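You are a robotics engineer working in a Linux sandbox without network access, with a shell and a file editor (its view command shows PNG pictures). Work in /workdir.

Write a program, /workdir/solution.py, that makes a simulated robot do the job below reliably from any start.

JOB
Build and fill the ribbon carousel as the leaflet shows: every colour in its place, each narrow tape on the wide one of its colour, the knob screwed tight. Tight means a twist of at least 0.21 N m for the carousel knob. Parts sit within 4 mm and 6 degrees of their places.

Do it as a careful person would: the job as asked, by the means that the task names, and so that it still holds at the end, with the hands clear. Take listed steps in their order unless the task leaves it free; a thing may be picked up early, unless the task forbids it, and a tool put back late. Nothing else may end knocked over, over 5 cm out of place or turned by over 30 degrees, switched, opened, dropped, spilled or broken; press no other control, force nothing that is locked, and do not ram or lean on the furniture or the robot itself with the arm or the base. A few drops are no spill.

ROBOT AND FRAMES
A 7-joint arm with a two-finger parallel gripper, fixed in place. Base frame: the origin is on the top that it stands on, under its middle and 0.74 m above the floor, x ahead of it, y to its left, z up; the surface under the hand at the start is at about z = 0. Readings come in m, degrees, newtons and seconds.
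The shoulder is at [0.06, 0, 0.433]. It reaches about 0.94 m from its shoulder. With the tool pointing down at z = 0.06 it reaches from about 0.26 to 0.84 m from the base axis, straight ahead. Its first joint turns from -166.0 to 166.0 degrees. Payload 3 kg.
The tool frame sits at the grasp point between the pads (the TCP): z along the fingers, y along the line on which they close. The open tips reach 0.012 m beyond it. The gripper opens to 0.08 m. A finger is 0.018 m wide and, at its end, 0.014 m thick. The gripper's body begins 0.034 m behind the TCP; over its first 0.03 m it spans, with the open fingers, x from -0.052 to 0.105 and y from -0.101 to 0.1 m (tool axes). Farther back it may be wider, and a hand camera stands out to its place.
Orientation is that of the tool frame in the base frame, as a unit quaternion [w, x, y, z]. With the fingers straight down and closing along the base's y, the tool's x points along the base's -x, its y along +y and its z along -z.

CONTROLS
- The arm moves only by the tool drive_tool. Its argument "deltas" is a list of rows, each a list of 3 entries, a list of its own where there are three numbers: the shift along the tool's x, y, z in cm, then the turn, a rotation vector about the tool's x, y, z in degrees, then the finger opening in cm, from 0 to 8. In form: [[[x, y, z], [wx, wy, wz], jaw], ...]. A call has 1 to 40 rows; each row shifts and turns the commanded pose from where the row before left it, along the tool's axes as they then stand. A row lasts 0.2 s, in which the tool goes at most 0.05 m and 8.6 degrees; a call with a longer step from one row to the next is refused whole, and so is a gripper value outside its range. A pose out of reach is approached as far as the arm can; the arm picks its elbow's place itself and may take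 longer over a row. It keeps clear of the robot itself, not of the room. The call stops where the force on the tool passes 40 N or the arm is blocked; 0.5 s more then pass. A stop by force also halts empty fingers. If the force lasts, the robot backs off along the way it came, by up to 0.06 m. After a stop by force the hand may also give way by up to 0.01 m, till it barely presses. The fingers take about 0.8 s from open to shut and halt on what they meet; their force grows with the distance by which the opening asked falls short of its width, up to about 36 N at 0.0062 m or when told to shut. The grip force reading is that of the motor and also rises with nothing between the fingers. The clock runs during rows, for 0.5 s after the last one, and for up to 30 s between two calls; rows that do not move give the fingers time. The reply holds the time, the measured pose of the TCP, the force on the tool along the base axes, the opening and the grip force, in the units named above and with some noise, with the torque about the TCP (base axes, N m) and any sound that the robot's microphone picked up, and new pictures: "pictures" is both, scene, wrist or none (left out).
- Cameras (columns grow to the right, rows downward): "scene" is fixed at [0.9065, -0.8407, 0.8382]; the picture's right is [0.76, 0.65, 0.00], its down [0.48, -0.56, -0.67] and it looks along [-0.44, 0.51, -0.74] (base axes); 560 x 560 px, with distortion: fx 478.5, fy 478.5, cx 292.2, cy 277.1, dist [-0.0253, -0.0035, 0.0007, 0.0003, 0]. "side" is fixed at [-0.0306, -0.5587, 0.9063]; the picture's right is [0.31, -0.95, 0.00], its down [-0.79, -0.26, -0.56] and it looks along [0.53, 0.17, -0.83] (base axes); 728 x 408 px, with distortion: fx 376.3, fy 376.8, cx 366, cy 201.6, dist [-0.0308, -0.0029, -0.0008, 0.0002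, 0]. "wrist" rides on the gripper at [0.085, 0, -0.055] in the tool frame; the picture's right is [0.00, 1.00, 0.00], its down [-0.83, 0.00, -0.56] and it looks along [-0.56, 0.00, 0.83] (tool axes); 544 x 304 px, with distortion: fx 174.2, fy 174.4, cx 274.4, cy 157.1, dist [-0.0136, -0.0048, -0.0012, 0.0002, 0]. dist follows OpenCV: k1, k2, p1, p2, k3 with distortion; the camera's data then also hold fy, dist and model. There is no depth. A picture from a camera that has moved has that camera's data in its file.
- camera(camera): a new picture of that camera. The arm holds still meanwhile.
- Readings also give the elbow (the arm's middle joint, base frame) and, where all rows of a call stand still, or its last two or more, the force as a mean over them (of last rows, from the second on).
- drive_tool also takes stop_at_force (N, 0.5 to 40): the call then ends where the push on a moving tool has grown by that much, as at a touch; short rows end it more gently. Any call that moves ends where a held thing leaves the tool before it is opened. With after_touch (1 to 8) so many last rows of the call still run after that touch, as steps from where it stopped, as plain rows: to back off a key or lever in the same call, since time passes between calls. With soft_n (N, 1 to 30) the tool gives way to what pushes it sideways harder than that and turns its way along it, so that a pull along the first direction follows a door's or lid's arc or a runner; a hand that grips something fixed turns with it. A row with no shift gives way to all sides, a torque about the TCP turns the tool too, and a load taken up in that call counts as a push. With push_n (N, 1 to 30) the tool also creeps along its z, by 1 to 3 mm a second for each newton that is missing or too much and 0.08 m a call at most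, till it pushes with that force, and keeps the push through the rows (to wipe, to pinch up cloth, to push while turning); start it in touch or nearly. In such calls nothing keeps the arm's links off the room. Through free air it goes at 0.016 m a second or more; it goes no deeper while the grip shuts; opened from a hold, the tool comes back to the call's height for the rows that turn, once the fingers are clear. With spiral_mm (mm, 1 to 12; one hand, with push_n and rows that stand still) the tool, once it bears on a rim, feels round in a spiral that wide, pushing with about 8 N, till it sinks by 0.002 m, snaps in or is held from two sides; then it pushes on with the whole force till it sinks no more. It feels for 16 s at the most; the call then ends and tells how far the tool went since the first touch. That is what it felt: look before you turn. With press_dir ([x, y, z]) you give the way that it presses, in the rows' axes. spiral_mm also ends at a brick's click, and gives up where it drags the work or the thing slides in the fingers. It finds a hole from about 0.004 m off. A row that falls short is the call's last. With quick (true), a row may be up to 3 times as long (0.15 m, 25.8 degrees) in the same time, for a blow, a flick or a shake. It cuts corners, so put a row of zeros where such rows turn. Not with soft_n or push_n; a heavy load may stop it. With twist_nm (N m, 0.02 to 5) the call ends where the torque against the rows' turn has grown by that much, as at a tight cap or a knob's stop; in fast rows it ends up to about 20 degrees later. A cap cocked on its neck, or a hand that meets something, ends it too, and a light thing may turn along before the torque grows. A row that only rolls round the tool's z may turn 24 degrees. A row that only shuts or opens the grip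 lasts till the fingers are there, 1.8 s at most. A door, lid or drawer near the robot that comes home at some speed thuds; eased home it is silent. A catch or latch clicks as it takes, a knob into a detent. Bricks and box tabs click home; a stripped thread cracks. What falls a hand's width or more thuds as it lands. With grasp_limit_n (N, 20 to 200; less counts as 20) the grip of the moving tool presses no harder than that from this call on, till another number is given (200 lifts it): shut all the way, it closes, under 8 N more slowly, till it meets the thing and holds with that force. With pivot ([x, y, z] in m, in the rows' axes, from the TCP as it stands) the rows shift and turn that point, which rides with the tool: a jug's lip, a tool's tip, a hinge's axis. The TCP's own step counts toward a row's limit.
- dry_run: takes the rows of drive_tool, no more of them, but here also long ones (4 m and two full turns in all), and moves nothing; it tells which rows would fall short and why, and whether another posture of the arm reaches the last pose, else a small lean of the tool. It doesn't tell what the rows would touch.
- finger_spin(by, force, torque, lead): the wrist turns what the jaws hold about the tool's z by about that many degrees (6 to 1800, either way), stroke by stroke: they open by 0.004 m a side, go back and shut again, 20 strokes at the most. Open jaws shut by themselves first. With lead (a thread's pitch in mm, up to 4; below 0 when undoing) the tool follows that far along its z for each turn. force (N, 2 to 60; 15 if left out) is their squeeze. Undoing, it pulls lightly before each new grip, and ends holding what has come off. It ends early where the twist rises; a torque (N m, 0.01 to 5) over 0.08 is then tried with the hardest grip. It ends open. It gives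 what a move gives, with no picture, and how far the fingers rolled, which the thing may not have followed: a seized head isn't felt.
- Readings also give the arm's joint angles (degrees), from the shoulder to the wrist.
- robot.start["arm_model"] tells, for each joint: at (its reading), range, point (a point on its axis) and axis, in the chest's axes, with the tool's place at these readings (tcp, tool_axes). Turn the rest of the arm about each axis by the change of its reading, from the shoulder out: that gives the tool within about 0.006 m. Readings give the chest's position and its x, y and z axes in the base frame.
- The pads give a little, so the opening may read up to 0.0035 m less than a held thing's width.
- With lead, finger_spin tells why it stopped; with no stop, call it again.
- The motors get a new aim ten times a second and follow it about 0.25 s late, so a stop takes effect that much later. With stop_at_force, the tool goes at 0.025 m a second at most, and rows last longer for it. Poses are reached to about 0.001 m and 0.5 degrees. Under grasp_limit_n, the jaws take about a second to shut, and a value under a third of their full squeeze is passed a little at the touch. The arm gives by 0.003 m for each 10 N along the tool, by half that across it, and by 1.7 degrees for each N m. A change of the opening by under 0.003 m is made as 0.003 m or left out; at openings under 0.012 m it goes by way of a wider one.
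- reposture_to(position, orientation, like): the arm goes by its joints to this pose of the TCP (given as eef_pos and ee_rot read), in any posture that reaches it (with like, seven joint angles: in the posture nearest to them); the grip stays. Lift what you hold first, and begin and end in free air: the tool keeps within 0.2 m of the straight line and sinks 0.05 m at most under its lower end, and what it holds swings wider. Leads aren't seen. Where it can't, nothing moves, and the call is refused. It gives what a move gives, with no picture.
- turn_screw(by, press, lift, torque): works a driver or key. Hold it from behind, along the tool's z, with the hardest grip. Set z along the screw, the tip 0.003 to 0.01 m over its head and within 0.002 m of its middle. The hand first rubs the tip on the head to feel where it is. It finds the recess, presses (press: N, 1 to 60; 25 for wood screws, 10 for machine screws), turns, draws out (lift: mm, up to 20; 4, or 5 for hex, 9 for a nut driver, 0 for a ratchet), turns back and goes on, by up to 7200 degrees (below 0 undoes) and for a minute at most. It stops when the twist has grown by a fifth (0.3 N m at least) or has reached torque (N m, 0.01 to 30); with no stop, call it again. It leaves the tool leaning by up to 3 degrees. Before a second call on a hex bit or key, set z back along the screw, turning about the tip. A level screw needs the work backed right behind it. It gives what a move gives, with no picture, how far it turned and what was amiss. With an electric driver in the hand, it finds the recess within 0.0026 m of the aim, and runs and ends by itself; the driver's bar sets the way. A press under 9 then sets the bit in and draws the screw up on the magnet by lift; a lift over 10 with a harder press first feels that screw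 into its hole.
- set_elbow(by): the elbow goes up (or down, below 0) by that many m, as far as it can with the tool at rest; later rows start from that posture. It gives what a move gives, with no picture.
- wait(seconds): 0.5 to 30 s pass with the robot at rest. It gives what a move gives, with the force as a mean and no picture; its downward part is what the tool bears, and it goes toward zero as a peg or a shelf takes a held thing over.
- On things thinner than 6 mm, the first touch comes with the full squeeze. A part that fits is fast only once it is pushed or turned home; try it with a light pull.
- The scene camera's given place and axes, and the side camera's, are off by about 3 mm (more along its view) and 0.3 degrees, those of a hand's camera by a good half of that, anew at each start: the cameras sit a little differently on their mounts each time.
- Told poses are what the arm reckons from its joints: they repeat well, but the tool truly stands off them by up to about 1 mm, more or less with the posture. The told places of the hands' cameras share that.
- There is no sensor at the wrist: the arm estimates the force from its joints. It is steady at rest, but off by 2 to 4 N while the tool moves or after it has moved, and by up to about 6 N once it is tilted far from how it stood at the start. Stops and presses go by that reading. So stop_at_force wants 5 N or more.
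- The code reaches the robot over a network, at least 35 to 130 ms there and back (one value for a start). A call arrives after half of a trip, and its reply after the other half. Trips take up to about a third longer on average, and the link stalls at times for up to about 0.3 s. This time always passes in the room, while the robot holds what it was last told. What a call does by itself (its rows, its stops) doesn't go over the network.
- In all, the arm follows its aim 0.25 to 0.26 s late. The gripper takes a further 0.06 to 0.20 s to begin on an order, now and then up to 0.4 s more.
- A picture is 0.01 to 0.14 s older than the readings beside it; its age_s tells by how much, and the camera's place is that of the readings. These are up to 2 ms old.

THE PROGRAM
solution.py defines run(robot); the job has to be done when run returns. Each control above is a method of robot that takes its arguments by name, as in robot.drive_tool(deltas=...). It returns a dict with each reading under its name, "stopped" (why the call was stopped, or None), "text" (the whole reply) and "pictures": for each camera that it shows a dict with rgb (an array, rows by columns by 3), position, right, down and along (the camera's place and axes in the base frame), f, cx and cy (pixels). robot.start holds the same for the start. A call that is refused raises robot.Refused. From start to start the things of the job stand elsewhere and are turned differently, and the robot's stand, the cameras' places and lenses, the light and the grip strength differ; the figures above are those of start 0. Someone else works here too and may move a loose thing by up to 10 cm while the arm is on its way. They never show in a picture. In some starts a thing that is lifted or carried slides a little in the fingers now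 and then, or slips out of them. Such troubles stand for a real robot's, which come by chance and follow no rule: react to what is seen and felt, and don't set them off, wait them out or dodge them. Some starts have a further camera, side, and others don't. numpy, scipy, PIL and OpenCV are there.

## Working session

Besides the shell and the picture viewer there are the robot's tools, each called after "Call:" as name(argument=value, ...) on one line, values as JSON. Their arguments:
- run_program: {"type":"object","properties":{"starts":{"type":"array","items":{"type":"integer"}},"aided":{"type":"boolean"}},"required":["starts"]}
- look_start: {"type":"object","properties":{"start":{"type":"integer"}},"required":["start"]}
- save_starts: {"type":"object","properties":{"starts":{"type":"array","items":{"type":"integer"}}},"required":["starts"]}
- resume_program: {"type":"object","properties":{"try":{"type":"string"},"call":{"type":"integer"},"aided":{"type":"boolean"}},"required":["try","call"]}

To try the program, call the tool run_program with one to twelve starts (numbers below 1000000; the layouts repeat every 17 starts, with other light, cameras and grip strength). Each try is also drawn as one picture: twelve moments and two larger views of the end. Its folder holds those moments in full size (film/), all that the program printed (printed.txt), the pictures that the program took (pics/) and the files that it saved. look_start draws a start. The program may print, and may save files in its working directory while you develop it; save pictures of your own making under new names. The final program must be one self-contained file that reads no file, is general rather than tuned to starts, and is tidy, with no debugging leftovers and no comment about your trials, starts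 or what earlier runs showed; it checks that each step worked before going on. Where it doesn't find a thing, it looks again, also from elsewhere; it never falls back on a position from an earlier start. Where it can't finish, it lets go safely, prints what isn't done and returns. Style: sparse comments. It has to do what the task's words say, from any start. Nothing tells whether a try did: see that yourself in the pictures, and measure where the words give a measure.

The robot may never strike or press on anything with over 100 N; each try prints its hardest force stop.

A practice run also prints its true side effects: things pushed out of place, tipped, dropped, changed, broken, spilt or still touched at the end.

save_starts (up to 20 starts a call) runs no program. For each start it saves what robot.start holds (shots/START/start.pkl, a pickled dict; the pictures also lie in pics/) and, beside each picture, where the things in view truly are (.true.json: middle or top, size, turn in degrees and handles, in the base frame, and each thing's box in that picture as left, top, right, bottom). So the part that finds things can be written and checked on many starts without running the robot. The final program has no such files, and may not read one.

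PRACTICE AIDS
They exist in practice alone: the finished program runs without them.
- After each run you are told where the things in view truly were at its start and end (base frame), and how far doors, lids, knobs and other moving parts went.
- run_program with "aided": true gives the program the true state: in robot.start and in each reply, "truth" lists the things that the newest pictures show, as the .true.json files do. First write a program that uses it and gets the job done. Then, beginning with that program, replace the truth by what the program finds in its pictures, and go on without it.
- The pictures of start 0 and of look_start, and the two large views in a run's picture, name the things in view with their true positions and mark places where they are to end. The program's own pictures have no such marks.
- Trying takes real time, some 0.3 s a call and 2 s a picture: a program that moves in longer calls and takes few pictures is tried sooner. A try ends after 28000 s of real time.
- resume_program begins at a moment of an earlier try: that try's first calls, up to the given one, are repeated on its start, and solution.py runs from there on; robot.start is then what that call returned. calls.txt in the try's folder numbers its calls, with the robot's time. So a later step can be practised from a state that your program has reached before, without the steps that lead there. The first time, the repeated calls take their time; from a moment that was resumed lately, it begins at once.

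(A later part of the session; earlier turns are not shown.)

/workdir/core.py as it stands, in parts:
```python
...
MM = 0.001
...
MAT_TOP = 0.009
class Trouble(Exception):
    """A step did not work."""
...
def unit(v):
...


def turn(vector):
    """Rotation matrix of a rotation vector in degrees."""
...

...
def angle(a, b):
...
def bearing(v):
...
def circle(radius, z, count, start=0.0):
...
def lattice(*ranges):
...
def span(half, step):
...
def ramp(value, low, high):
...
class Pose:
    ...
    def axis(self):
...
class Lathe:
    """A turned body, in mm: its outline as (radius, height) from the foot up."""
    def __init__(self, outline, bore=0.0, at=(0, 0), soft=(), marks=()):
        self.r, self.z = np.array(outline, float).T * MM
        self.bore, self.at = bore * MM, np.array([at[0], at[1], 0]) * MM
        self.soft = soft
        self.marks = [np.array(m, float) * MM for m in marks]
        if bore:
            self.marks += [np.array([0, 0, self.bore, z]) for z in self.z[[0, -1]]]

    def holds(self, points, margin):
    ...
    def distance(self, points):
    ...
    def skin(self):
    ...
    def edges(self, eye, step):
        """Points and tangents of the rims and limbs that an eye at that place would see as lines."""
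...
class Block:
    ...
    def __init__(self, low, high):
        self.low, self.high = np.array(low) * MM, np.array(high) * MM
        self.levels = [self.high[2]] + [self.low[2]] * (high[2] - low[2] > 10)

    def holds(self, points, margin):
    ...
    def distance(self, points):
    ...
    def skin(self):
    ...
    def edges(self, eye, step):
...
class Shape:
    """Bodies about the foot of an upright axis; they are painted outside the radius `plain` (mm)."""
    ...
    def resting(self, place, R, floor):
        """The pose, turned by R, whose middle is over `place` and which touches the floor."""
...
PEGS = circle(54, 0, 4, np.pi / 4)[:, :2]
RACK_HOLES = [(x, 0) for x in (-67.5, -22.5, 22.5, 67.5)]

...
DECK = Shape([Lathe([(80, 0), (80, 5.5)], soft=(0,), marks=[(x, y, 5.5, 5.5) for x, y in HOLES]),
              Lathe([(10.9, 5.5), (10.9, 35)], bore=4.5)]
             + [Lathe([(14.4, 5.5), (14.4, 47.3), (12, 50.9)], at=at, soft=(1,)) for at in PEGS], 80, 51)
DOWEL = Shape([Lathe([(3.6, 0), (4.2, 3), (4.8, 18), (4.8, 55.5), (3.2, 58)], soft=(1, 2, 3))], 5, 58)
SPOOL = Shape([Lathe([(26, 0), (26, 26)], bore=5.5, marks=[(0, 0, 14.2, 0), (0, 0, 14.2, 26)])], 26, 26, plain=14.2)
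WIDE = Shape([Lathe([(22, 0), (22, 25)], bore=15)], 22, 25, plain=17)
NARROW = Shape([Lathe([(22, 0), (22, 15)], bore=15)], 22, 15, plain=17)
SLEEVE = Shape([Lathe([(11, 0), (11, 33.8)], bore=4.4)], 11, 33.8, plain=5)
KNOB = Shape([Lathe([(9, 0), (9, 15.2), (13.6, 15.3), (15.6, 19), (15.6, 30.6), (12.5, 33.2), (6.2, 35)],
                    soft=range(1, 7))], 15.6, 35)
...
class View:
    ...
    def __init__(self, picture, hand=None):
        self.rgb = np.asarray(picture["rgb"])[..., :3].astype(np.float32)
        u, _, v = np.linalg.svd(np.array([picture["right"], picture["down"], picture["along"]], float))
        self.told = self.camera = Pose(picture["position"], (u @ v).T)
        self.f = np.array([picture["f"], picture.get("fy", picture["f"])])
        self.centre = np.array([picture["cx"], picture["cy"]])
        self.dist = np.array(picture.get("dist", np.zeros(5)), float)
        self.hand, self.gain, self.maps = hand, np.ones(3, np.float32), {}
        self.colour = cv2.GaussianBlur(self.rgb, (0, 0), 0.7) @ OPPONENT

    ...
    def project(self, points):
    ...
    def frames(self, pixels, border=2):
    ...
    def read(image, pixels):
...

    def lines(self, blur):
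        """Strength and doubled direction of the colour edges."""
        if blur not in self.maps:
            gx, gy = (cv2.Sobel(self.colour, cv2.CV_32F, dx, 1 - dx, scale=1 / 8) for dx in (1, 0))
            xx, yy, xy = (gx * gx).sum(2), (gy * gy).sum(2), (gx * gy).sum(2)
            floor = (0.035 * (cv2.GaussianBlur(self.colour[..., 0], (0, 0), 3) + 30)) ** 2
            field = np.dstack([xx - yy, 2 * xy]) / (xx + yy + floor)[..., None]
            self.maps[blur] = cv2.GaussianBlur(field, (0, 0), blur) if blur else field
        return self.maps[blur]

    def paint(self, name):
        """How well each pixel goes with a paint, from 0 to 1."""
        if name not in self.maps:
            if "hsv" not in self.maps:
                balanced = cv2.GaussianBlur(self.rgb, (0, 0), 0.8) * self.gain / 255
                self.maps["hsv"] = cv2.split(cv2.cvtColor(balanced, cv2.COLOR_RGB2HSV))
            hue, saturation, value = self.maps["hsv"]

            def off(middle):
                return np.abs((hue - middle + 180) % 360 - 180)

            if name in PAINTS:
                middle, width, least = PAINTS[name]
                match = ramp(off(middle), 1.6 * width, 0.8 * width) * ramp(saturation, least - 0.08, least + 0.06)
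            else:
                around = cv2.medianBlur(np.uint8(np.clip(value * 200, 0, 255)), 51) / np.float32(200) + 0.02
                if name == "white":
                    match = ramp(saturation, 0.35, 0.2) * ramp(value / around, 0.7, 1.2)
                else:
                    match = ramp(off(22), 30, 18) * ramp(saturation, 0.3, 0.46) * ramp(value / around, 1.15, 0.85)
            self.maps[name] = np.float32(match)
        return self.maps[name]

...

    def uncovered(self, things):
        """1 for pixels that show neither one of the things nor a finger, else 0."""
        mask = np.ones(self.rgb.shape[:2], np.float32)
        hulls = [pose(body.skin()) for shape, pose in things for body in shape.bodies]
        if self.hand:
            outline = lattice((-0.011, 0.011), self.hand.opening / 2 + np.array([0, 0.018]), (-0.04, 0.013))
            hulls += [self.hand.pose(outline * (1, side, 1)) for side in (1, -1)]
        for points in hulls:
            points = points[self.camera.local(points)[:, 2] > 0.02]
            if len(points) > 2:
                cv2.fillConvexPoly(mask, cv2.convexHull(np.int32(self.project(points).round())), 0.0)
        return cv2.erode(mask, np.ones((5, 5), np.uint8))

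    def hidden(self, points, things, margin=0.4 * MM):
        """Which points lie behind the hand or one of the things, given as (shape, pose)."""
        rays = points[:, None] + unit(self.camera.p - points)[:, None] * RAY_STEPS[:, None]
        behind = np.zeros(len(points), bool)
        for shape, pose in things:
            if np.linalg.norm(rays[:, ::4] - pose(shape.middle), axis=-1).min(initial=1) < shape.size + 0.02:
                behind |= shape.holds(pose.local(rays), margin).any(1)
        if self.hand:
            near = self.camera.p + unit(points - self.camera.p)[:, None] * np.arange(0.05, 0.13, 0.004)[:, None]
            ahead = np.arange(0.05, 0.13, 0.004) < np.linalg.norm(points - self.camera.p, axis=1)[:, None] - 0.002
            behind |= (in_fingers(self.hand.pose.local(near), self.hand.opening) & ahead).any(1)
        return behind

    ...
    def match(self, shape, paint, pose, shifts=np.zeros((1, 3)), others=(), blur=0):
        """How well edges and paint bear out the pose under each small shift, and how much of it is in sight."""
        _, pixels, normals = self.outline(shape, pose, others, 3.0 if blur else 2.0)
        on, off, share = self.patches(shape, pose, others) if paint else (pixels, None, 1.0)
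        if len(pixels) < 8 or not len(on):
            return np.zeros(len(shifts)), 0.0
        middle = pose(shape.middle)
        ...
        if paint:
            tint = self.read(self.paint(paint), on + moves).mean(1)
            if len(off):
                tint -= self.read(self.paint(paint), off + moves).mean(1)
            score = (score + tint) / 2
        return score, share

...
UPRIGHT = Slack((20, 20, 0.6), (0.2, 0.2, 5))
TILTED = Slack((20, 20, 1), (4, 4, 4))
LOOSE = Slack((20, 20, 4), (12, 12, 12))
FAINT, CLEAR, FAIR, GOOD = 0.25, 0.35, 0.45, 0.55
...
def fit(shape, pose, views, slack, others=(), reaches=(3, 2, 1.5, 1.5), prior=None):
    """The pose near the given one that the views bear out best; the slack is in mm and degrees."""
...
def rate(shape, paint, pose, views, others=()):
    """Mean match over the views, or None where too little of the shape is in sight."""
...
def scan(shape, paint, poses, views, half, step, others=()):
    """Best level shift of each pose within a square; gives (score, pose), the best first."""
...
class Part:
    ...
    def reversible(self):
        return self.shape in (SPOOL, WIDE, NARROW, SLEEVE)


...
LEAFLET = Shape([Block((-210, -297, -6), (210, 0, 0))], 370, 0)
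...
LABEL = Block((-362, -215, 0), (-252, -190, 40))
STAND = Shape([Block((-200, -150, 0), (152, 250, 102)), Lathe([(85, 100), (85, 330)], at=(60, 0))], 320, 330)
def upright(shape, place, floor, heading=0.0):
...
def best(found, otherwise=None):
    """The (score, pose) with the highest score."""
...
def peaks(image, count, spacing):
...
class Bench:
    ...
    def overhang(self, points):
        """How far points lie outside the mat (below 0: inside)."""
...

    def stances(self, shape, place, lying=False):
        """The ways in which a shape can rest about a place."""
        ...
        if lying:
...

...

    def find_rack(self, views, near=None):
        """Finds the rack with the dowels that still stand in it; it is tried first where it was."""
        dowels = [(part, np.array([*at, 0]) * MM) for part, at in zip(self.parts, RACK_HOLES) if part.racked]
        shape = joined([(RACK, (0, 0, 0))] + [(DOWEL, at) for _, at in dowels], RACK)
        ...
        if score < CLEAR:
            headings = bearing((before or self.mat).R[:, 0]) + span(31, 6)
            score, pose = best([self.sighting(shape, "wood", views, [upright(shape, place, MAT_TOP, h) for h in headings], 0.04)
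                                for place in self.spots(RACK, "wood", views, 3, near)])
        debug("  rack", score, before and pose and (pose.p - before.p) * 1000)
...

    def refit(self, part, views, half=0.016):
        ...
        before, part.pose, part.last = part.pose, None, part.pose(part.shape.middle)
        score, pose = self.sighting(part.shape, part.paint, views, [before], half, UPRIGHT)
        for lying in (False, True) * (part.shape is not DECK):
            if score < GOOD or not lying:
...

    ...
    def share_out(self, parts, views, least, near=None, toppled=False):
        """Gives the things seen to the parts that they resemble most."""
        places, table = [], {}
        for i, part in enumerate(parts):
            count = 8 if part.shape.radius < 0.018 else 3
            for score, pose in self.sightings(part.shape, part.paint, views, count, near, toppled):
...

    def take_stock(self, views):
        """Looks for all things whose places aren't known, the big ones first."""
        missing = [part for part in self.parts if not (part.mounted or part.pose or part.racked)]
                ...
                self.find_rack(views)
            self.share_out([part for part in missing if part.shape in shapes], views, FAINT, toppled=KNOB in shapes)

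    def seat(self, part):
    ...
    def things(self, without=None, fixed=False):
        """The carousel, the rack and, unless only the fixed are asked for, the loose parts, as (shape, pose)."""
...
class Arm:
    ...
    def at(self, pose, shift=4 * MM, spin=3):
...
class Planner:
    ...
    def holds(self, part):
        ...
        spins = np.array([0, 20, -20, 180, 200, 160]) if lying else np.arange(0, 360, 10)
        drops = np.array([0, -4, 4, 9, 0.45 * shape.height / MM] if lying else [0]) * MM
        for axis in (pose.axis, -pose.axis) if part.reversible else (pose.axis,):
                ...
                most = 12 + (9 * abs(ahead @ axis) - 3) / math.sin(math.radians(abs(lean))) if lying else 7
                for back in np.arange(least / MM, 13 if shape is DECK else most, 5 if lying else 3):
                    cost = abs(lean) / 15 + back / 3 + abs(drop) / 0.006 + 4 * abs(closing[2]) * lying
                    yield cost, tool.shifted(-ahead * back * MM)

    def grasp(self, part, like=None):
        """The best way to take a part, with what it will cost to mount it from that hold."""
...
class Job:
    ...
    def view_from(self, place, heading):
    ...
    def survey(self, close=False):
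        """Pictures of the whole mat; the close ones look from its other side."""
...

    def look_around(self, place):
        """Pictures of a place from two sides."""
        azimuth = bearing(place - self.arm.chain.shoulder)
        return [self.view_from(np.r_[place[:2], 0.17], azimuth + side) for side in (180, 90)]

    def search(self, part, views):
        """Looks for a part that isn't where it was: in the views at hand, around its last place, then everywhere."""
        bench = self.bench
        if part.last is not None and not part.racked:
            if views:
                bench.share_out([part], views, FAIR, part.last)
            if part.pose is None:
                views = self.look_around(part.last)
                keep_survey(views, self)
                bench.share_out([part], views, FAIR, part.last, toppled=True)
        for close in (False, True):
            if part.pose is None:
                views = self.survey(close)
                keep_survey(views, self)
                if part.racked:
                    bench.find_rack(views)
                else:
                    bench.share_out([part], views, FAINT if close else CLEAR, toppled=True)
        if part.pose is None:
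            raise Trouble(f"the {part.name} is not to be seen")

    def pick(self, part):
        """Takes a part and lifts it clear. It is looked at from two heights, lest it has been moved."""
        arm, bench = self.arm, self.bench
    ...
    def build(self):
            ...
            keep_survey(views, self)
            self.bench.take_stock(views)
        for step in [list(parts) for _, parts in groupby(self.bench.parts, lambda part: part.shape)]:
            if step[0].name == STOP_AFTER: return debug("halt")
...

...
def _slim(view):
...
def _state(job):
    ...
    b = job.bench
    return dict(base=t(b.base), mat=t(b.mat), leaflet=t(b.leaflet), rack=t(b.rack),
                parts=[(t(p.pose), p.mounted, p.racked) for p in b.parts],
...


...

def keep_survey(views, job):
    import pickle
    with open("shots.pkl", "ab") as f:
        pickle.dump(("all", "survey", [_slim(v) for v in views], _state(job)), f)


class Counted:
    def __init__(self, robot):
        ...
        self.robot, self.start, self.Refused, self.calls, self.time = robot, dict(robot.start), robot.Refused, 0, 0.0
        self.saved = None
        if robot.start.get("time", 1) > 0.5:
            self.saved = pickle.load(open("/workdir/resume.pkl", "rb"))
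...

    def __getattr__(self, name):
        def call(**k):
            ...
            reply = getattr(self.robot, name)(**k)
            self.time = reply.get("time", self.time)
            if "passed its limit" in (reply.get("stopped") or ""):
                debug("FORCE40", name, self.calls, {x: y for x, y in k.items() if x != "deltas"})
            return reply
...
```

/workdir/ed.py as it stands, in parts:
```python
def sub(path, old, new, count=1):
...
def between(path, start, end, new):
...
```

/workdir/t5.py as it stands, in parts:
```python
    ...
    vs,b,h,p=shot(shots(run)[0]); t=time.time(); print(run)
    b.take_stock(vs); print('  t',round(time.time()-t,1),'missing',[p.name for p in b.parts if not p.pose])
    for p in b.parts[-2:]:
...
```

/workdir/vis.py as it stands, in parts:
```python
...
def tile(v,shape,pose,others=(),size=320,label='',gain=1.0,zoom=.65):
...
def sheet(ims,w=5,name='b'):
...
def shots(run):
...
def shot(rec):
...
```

View /workdir/view/b.png

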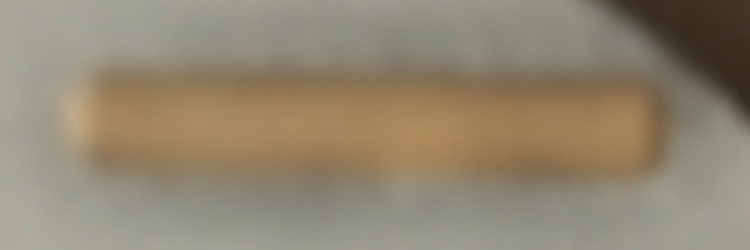

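```bash
cd /workdir && python3 - <<'E'
from ed import *
sub('a_head.py','DOWEL = Shape([Lathe([(3.6, 0), (4.2, 3), (4.8, 18), (4.8, 55.5), (3.2, 58)], soft=(1, 2, 3))], 5, 58)',
 'DOWEL = Shape([Lathe([(3.2, 0), (4.8, 2.5), (4.8, 55.5), (3.2, 58)], soft=(1, 2))], 5, 58)')
sub('a_head.py','''        self.soft = soft
''','''        self.soft, self.top, self.broad = soft, self.z[-1], self.r[-1] > 0.02
''')
sub('a_head.py','''        self.levels = [''','''        self.top, self.broad = self.high[2], True
        self.levels = [''')
sub('c_world.py','return self.shape in (SPOOL, WIDE, NARROW, SLEEVE)','return self.shape not in (DECK, KNOB)')
# view
sub('b_see.py','''        self.hand, self.gain, self.maps = hand, np.ones(3, np.float32), {}
''','''        self.hand, self.gain, self.maps, self.known = hand, np.ones(3, np.float32), {}, []
''')
between('b_see.py','    def lines(self, blur):','    def paint(self','''    def lines(self, blur):
        """Strength and doubled direction of the colour edges."""
        if 0 not in self.maps:
            gx, gy = (cv2.Sobel(self.colour, cv2.CV_32F, dx, 1 - dx, scale=1 / 8) for dx in (1, 0))
            xx, yy, xy = (gx * gx).sum(2), (gy * gy).sum(2), (gx * gy).sum(2)
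            floor = (0.035 * (cv2.GaussianBlur(self.colour[..., 0], (0, 0), 3) + 30)) ** 2
            self.maps[0] = np.dstack([xx - yy, 2 * xy]) / (xx + yy + floor)[..., None]
        if blur not in self.maps:
            self.maps[blur] = cv2.GaussianBlur(self.maps[0], (0, 0), blur)
        return self.maps[blur]

''')
between('b_see.py','    def uncovered(self, things):','    def hidden(','''    def uncovered(self, things, paint=None):
        """0 for pixels that show a finger or one of the things (given a paint: one that bears it), else 1."""
        mask = np.ones(self.rgb.shape[:2], np.float32)
        hulls = [(pose(body.skin()), paint) for shape, pose in things for body in shape.bodies]
        if self.hand:
            outline = lattice((-0.011, 0.011), self.hand.opening / 2 + np.array([0, 0.018]), (-0.04, 0.013))
            hulls += [(self.hand.pose(outline * (1, side, 1)), None) for side in (1, -1)]
        for points, paint in hulls:
            points = points[self.camera.local(points)[:, 2] > 0.02]
            if len(points) > 2:
                hull = cv2.convexHull(np.int32(self.project(points).round()))
                inside = cv2.fillConvexPoly(np.zeros(mask.shape, np.uint8), hull, 1)
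                if not paint or cv2.mean(self.paint(paint), inside)[0] > 0.25:
                    mask[inside > 0] = 0
        return cv2.erode(mask, np.ones((5, 5), np.uint8))

    def besides(self, things):
        """A copy of the view in which the edges and the paint of known things don't count."""
        fresh = np.ones(self.rgb.shape[:2], np.float32)
        for shape, pose in things:
            columns, rows = np.int32(self.outline(shape, pose)[1].round()).T
            fresh[rows, columns] = 0
        view = copy.copy(self)
        view.known, view.maps = things, {0: self.lines(0) * cv2.erode(fresh, np.ones((4, 4), np.uint8))[..., None]}
        return view

    def free(self, paint):
        if ("free", paint) not in self.maps:
            self.maps["free", paint] = self.uncovered(self.known, paint)
        return self.maps["free", paint]

''')
sub('b_see.py','''            tint = self.read(self.paint(paint), on + moves).mean(1)
            if len(off):
                tint -= self.read(self.paint(paint), off + moves).mean(1)
            score = (score + tint) / 2
''','''            telling = self.paint(paint) * self.free(paint) if self.known else self.paint(paint)
            weight = self.read(self.free(paint), on + moves).mean(1) if self.known else 1.0
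            tint = self.read(telling, on + moves).mean(1)
            if len(off):
                tint -= weight * self.read(telling, off + moves).mean(1)
            score = (score + tint) / (1 + weight)
''')
between('c_world.py','    def stances(self','    def find_rack(','''    def floor(self, points):
        """Height of the table, the mat or the highest broad thing under each point."""
        floor = MAT_TOP * (self.overhang(points) < 0)
        for shape, pose in self.things(fixed=True):
            local = pose.local(points) * (1, 1, 0)
            for body in shape.bodies:
                if body.broad:
                    floor = np.maximum(floor, (pose.p[2] + body.top) * (body.distance(local + Z * (body.top - MM)) < 0))
        return floor

    def stances(self, shape, place, lying=False):
        """The ways in which a shape can rest about a place."""
        floors = set(self.floor(place + np.vstack([circle(0.011, 0, 8), 0 * Z])).round(4))
        if lying:
            sides = [turn(Z * heading) @ turn(Y * (80 if shape is KNOB else 90))
                     for heading in range(0, 360 if shape is KNOB else 180, 10 if shape is DOWEL else 15)]
            return [shape.resting(place, R, z) for z in floors for R in sides]
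        if shape is DOWEL:
            floors |= {z - 0.0155 for z in floors if z > 2 * MAT_TOP}
        headings = range(0, 90, 8) if shape is DECK else [0]
        poses = [upright(shape, place, z, heading) for z in floors for heading in headings]
        beyond = self.overhang(place)
        if 0.02 < shape.radius < 0.03 and -0.012 < beyond < shape.radius + 0.005:
            out = unit(self.overhang(place + 1e-4 * np.eye(3)) - beyond)
            poses.append(shape.resting(place, turn(np.cross(Z, out) * 18), 0.0))
        return poses

    def spots(self, shape, paint, views, count, near=None, lying=False):
        """Places where the views show a blob of the paint, about the shape's size, that no known thing explains."""
        step = 0.004
        xs, ys = span(0.6, step), np.arange(-0.264, 0.36, step)
        grid = self.mat(lattice(xs, ys, [0.0])).reshape(len(xs), len(ys), 3)
        grid[..., 2] = self.floor(grid) + (0.004 if shape is DECK else shape.radius if lying else 0.6 * shape.height)
        size = min(max(shape.radius, 0.008), 0.05) / step
        total, weights = 0.0, 0.5
        for view in views:
            pixels = view.project(grid)
            table = view.uncovered([(LEAFLET, self.leaflet), (STAND, Pose())])
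            free = view.free(paint) * table
            tint = view.read(view.paint(paint) * free, pixels)
            tint = cv2.GaussianBlur(tint, (0, 0), 0.6 * size, borderType=cv2.BORDER_CONSTANT)
            flanks = [np.roll(tint, k, (0, 1)) + np.roll(tint, -k, (0, 1))
                      for k in np.int32(np.round(circle(2.2 * size, 0, 12)[:6, :2]))]
            blobs = tint - (np.min if shape is DOWEL else np.max)(flanks, axis=0) / 2
            if shape in (SLEEVE, KNOB):
                clutter = view.read(view.clutter() * view.free(None) * table, pixels)
                blobs = np.maximum(blobs, 0) + 0.3 * cv2.GaussianBlur(clutter, (0, 0), size)
            weight = view.read(free, pixels) * np.minimum(view.f[0] / 500 / np.linalg.norm(grid - view.camera.p, axis=2), 2)
            total, weights = total + weight * blobs, weights + weight
        blobs = np.float32(total / weights)
        if near is not None:
            blobs[np.linalg.norm(grid[..., :2] - near[:2], axis=-1) > 0.2] = 0
        places = [grid[i] for i in peaks(blobs, count, 2 * int(size) + 3)]
        return places + (list(self.rack(RACK_HOLES)) if shape is DOWEL and self.rack else [])

    def sighting(self, shape, paint, views, stances, half=0.014, slack=None):
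        """The best pose that comes of fitting some stances to the nearest views, with its score."""
        middle = stances[0](shape.middle)
        others = [thing for thing in self.things() if np.linalg.norm(thing[1].p - middle) < 0.25]
        views = [view for view in views if view.hand and view.frames(view.project(middle), -5)]
        views = sorted(views, key=lambda view: np.linalg.norm(view.camera.p - middle))[:3]
        found = []
        for _, pose in scan(shape, paint, stances, views, half, max(0.002, half / 15), others)[:2]:
            pose = fit(shape, pose, views, slack or (UPRIGHT if pose.axis[2] > 0.999 else TILTED), others, (2.5, 1.5, 1.5))
            found.append(((rate(shape, paint, pose, views, others) or 0.0) * self.trust(shape, pose, others), pose))
        return best(found, stances[0])

    def trust(self, shape, pose, others):
        """Less than 1 inside other things, at places that have proved empty, and on the mat's white label."""
        middle = pose(shape.middle)
        trust = 0.6 ** sum(np.linalg.norm(middle - place) < 0.02 for other, place in self.blanks if other is shape)
        if shape is SLEEVE and LABEL.distance(self.mat.local(middle)) < 0.008:
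            trust *= 0.75 if abs(pose.axis[2]) > 0.6 else 0.4
        waist = pose(np.vstack([circle(shape.radius * 0.9, shape.height * share, 16) for share in (0.35, 0.5, 0.65)]))
        inside = np.any([other.holds(at.local(waist), 1.5 * MM) for other, at in others] + [waist[:, 2] < -2 * MM], axis=0)
        return trust * (1 - 0.7 * ramp(inside.mean(), 0.05, 0.3) * (len(shape.bodies) == 1))

    def sightings(self, shape, paint, views, count, near=None, toppled=False):
        """Where a shape may be. One that may have toppled is also tried lying, and leaning on something."""
        half = 0.03 if shape is DECK else 0.022 if shape is DOWEL else 0.014
        found = [self.sighting(shape, paint, views, self.stances(shape, place, lying), half)
                 for lying in ((False, True) if toppled and shape is not DECK else (False,))
                 for place in self.spots(shape, paint, views, count, near, lying)]
        if toppled and best(found)[0] < GOOD:
            for _, pose in sorted(found, key=lambda item: -item[0])[:3]:
                middle = pose(shape.middle)
                turns = [turn(way) @ pose.R for tilt in (20, 40) for way in circle(tilt, 0, 8)] + [pose.R]
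                leaning = [Pose(middle + Z * rise - R @ shape.middle, R) for R in turns for rise in (0.002, 0.01)]
                score, pose = self.sighting(shape, paint, views, leaning, 0.01, LOOSE)
                found.append((score - 0.04, pose))
        return found

''')
sub('c_world.py','''RACK_HOLES''','''RACK_HOLES''')
sub('a_head.py','RACK_HOLES = [(x, 0) for x in (-67.5, -22.5, 22.5, 67.5)]','RACK_HOLES = np.outer((-67.5, -22.5, 22.5, 67.5), X) * MM')
sub('c_world.py','dowels = [(part, np.array([*at, 0]) * MM) for part, at in zip(self.parts, RACK_HOLES) if part.racked]','dowels = [(part, at) for part, at in zip(self.parts, RACK_HOLES) if part.racked]')
sub('c_world.py','''            headings = bearing((before or self.mat).R[:, 0]) + span(31, 6)
''','''            headings = bearing((before or self.mat).R[:, 0]) + span(31, 6)
            views = [view.besides(self.things()) for view in views]
''')
sub('c_world.py','''        score, pose = self.sighting(part.shape, part.paint, views, [before], half, UPRIGHT)
''','''        views = [view.besides([thing for thing in self.things() if np.linalg.norm(thing[1].p - before.p) < 0.15])
                 for view in views]
        score, pose = self.sighting(part.shape, part.paint, views, [before], half, UPRIGHT)
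        score += 0.02
''')
sub('c_world.py','''        places, table = [], {}
''','''        views = [view.besides(self.things()) for view in views]
        places, table = [], {}
''')
sub('c_world.py','count = 8 if part.shape.radius < 0.018 else 3','count = 8 if part.shape in (SLEEVE, KNOB) else 3')
sub('c_world.py','''    def take_stock(self, views):
        """Looks for all things whose places aren't known, the big ones first."""''','''    def take_stock(self, views, least):
        """Looks for all things whose places aren't known, the big ones first; true if none is missing."""''')
sub('c_world.py','''            self.share_out([part for part in missing if part.shape in shapes], views, FAINT, toppled=KNOB in shapes)
''','''            self.share_out([part for part in missing if part.shape in shapes], views, least, toppled=KNOB in shapes)
        return all(part.pose or part.mounted for part in self.parts)
''')
sub('f_job.py','''            self.bench.take_stock(views)
''','''            if not self.bench.take_stock(views, 0.4):
                views += self.survey(close=True)
                keep_survey(views, self)
                self.bench.take_stock(views, FAINT)
''')
between('f_job.py','    def look_around(','    def pick(','''    def look_around(self, place):
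        """Pictures of a place from three sides."""
        azimuth = bearing(place - self.arm.chain.shoulder)
        height = 0.14 + self.bench.floor(place) / 2
        return [self.view_from(np.r_[place[:2], height], azimuth + side) for side in (190, 80, -30)]

    def search(self, part, views):
        """Looks for a part that isn't where it was: in the views at hand, around its last place, then everywhere."""
        bench = self.bench
        if part.last is not None and not part.racked:
            if views:
                bench.share_out([part], views, GOOD, part.last)
            if part.pose is None:
                views = self.look_around(part.last)
                keep_survey(views, self, part)
                bench.share_out([part], views, 0.4, part.last, toppled=True)
        for close in (False, True):
            if part.pose is None:
                views = views + self.survey(close)
                keep_survey(views, self, part)
                if part.racked:
                    bench.find_rack(views)
                else:
                    bench.share_out([part], views, FAINT if close else CLEAR, toppled=True)
        if part.pose is None:
            raise Trouble(f"the {part.name} is not to be seen")

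''')
sub('e_plan.py','''                    cost = abs(lean) / 15 + back / 3 + abs(drop) / 0.006 + 4 * abs(closing[2]) * lying
''','''                    cost = abs(lean) / 15 + back / 3 + abs(drop) / 0.006 + 4 * abs(closing[2]) * lying
                    # Seen along the rack, the dowels hide each other.
                    cost += 2 * ramp(abs(closing @ pose.R[:, 1]), 0.6, 0.95) * part.racked
''')
sub('e_plan.py','5 if lying else 3):','1.5 if lying and shape is DOWEL else 5 if lying else 3):')
sub('e_plan.py','if lying else [0]) * MM','if lying else [0]) * MM')
sub('z_debug.py','''def keep_survey(views, job):''','''def keep_survey(views, job, part=None):''')
sub('z_debug.py','''pickle.dump(("all", "survey", [_slim(v) for v in views], _state(job)), f)''','''pickle.dump((part.name if part else "all", "survey", [_slim(v) for v in views], {**_state(job), "last": part and part.last}), f)''')
sub('z_debug.py','''    return dict(base=t(b.base),''','''    return dict(truth=job.robot.truth, base=t(b.base),''')
sub('z_debug.py','''        self.saved = None
''','''        self.saved, self.truth = None, None
''')
sub('z_debug.py','''            self.time = reply.get("time", self.time)
''','''            self.time = reply.get("time", self.time)
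            self.truth = reply.get("truth") or self.truth
''')
E
./build.sh -n; sed -i 's/b.take_stock(vs)/b.take_stock(vs,0.4)/' t5.py
cat > t11.py <<'E'
# re-run lost-part searches on recorded look-arounds
from vis import *
import core,sys,time
core.debug=lambda *a: None
ims=[]
for run in sys.argv[1:]:
    r=shots(run)
    for i,rec in enumerate(r):
        if rec[1]!='survey' or len(rec[2])>3 or i==0: continue
        vs,b,h,p=shot(rec)
        if p is None:
            p=next(q for q in b.parts if not (q.pose or q.mounted))
        near=rec[3].get('last'); near=vs[0].hand.pose.p if near is None else near
        t=time.time(); vv=[v.besides(b.things()) for v in vs]
        f=sorted(b.sightings(p.shape,p.paint,vv,8 if p.shape in (SLEEVE,KNOB) else 3,near,True),key=lambda x:-x[0])
        if not f: print(run,i,p.name,'none'); continue
        po=f[0][1]; m=po(p.shape.middle)
        nxt=next((s for s,q in f if np.linalg.norm(q(p.shape.middle)-m)>.025),0)
        tr=rec[3].get('truth'); d=min(((round(np.linalg.norm(np.array(x['centre'])-m)*1000),x['name'][:12],x.get('tilt')) for x in tr),default=None) if tr else None
        print(run,i,p.name,f'{f[0][0]:.2f} next {nxt:.2f}',m.round(3),round(angle(po.axis,Z)),d,f'{time.time()-t:.0f}s')
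        v=min([v for v in vs if v.frames(v.project(m),5)] or vs,key=lambda v:np.linalg.norm(v.camera.p-m))
        ims.append(tile(v,p.shape,po,size=180,label=f'{run[9:]} {i} {f[0][0]:.2f}',zoom=1.1,gain=1.2))
sheet(ims,7)
E
python3 t11.py 022_start13 022_start16 022_start1 022_start3
```

```text
022_start13 20 dowel 2 0.41 next 0.38 [ 0.464 -0.412  0.016] 67 None 7s
022_start13 23 dowel 3 0.62 next 0.48 [ 0.521 -0.352  0.059] 0 None 3s
022_start13 36 dowel 3 0.69 next 0.50 [ 0.521 -0.352  0.059] 0 None 4s
022_start16 3 dowel 1 0.46 next 0.36 [0.426 0.306 0.014] 86 None 7s
022_start16 6 dowel 2 0.55 next 0.51 [0.428 0.388 0.038] 0 None 4s
022_start16 13 dowel 4 0.62 next 0.54 [0.351 0.444 0.06 ] 0 None 5s
022_start1 3 dowel 1 0.48 next 0.47 [ 0.367 -0.43   0.038] 0 None 5s
022_start1 10 dowel 2 0.43 next 0.38 [ 0.428 -0.412  0.038] 0 None 5s
022_start1 13 dowel 3 0.50 next 0.37 [ 0.462 -0.366  0.013] 89 None 4s
022_start1 16 dowel 4 0.49 next 0.45 [ 0.401 -0.334  0.038] 0 None 5s
022_start3 3 dowel 1 0.48 next 0.41 [ 0.53  -0.028  0.038] 0 None 5s
022_start3 10 dowel 2 0.57 next 0.44 [0.542 0.017 0.038] 0 None 3s
022_start3 17 dowel 4 0.62 next 0.50 [0.602 0.05  0.038] 0 None 3s
022_start3 28 dowel 4 0.56 next 0.30 [0.542 0.018 0.038] 0 None 4s
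022_start3 29 dowel 4 0.42 next 0.27 [ 0.581 -0.028  0.038] 12 None 7s
```

View /workdir/view/b.png

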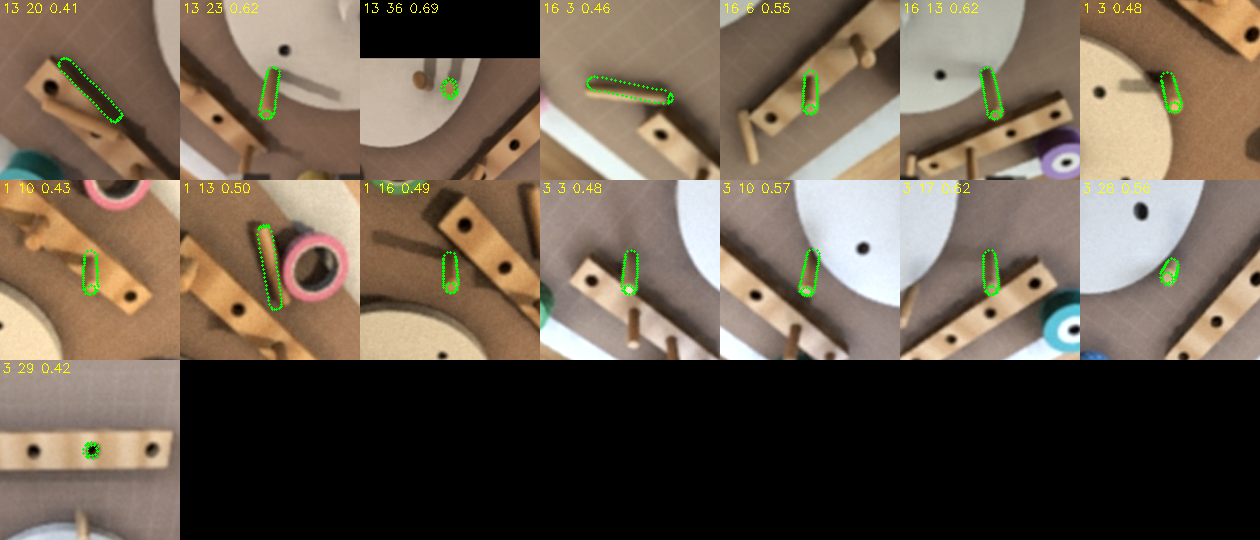

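```bash
cd /workdir && ls && wc -l src/* && cat build.sh stress.sh
```

```text
__pycache__
build.sh
core.py
dev.py
ed.py
kin.py
leaf.py
log.txt
mark.py
meas.py
meas2.py
pics
resume.pkl
runs
shots
solution.py
src
start0
stress.sh
t1.py
t10.py
t11.py
t2.py
t3.py
t4.py
t5.py
t6.py
t7.py
t8.py
t9.py
tab.py
util.py
view
vis.py
  242 src/a_head.py
  299 src/b_see.py
  336 src/c_world.py
  156 src/d_arm.py
  291 src/e_plan.py
  426 src/f_job.py
  118 src/z_debug.py
 1868 total
#!/bin/bash
cd /workdir; cat src/*.py > core.py; [ "$1" = "-n" ] || cp core.py solution.py; python3 -m py_compile core.py
#!/bin/bash
# stress.sh 'DROPS dict' 'STOP_AFTER' SALT : practice build with forced drops
cd /workdir; ./build.sh; printf '\nDROPS = %s\nSTOP_AFTER = %s\nSALT = %s\n' "$1" "${2:-None}" "${3:-0}" >> solution.py
```

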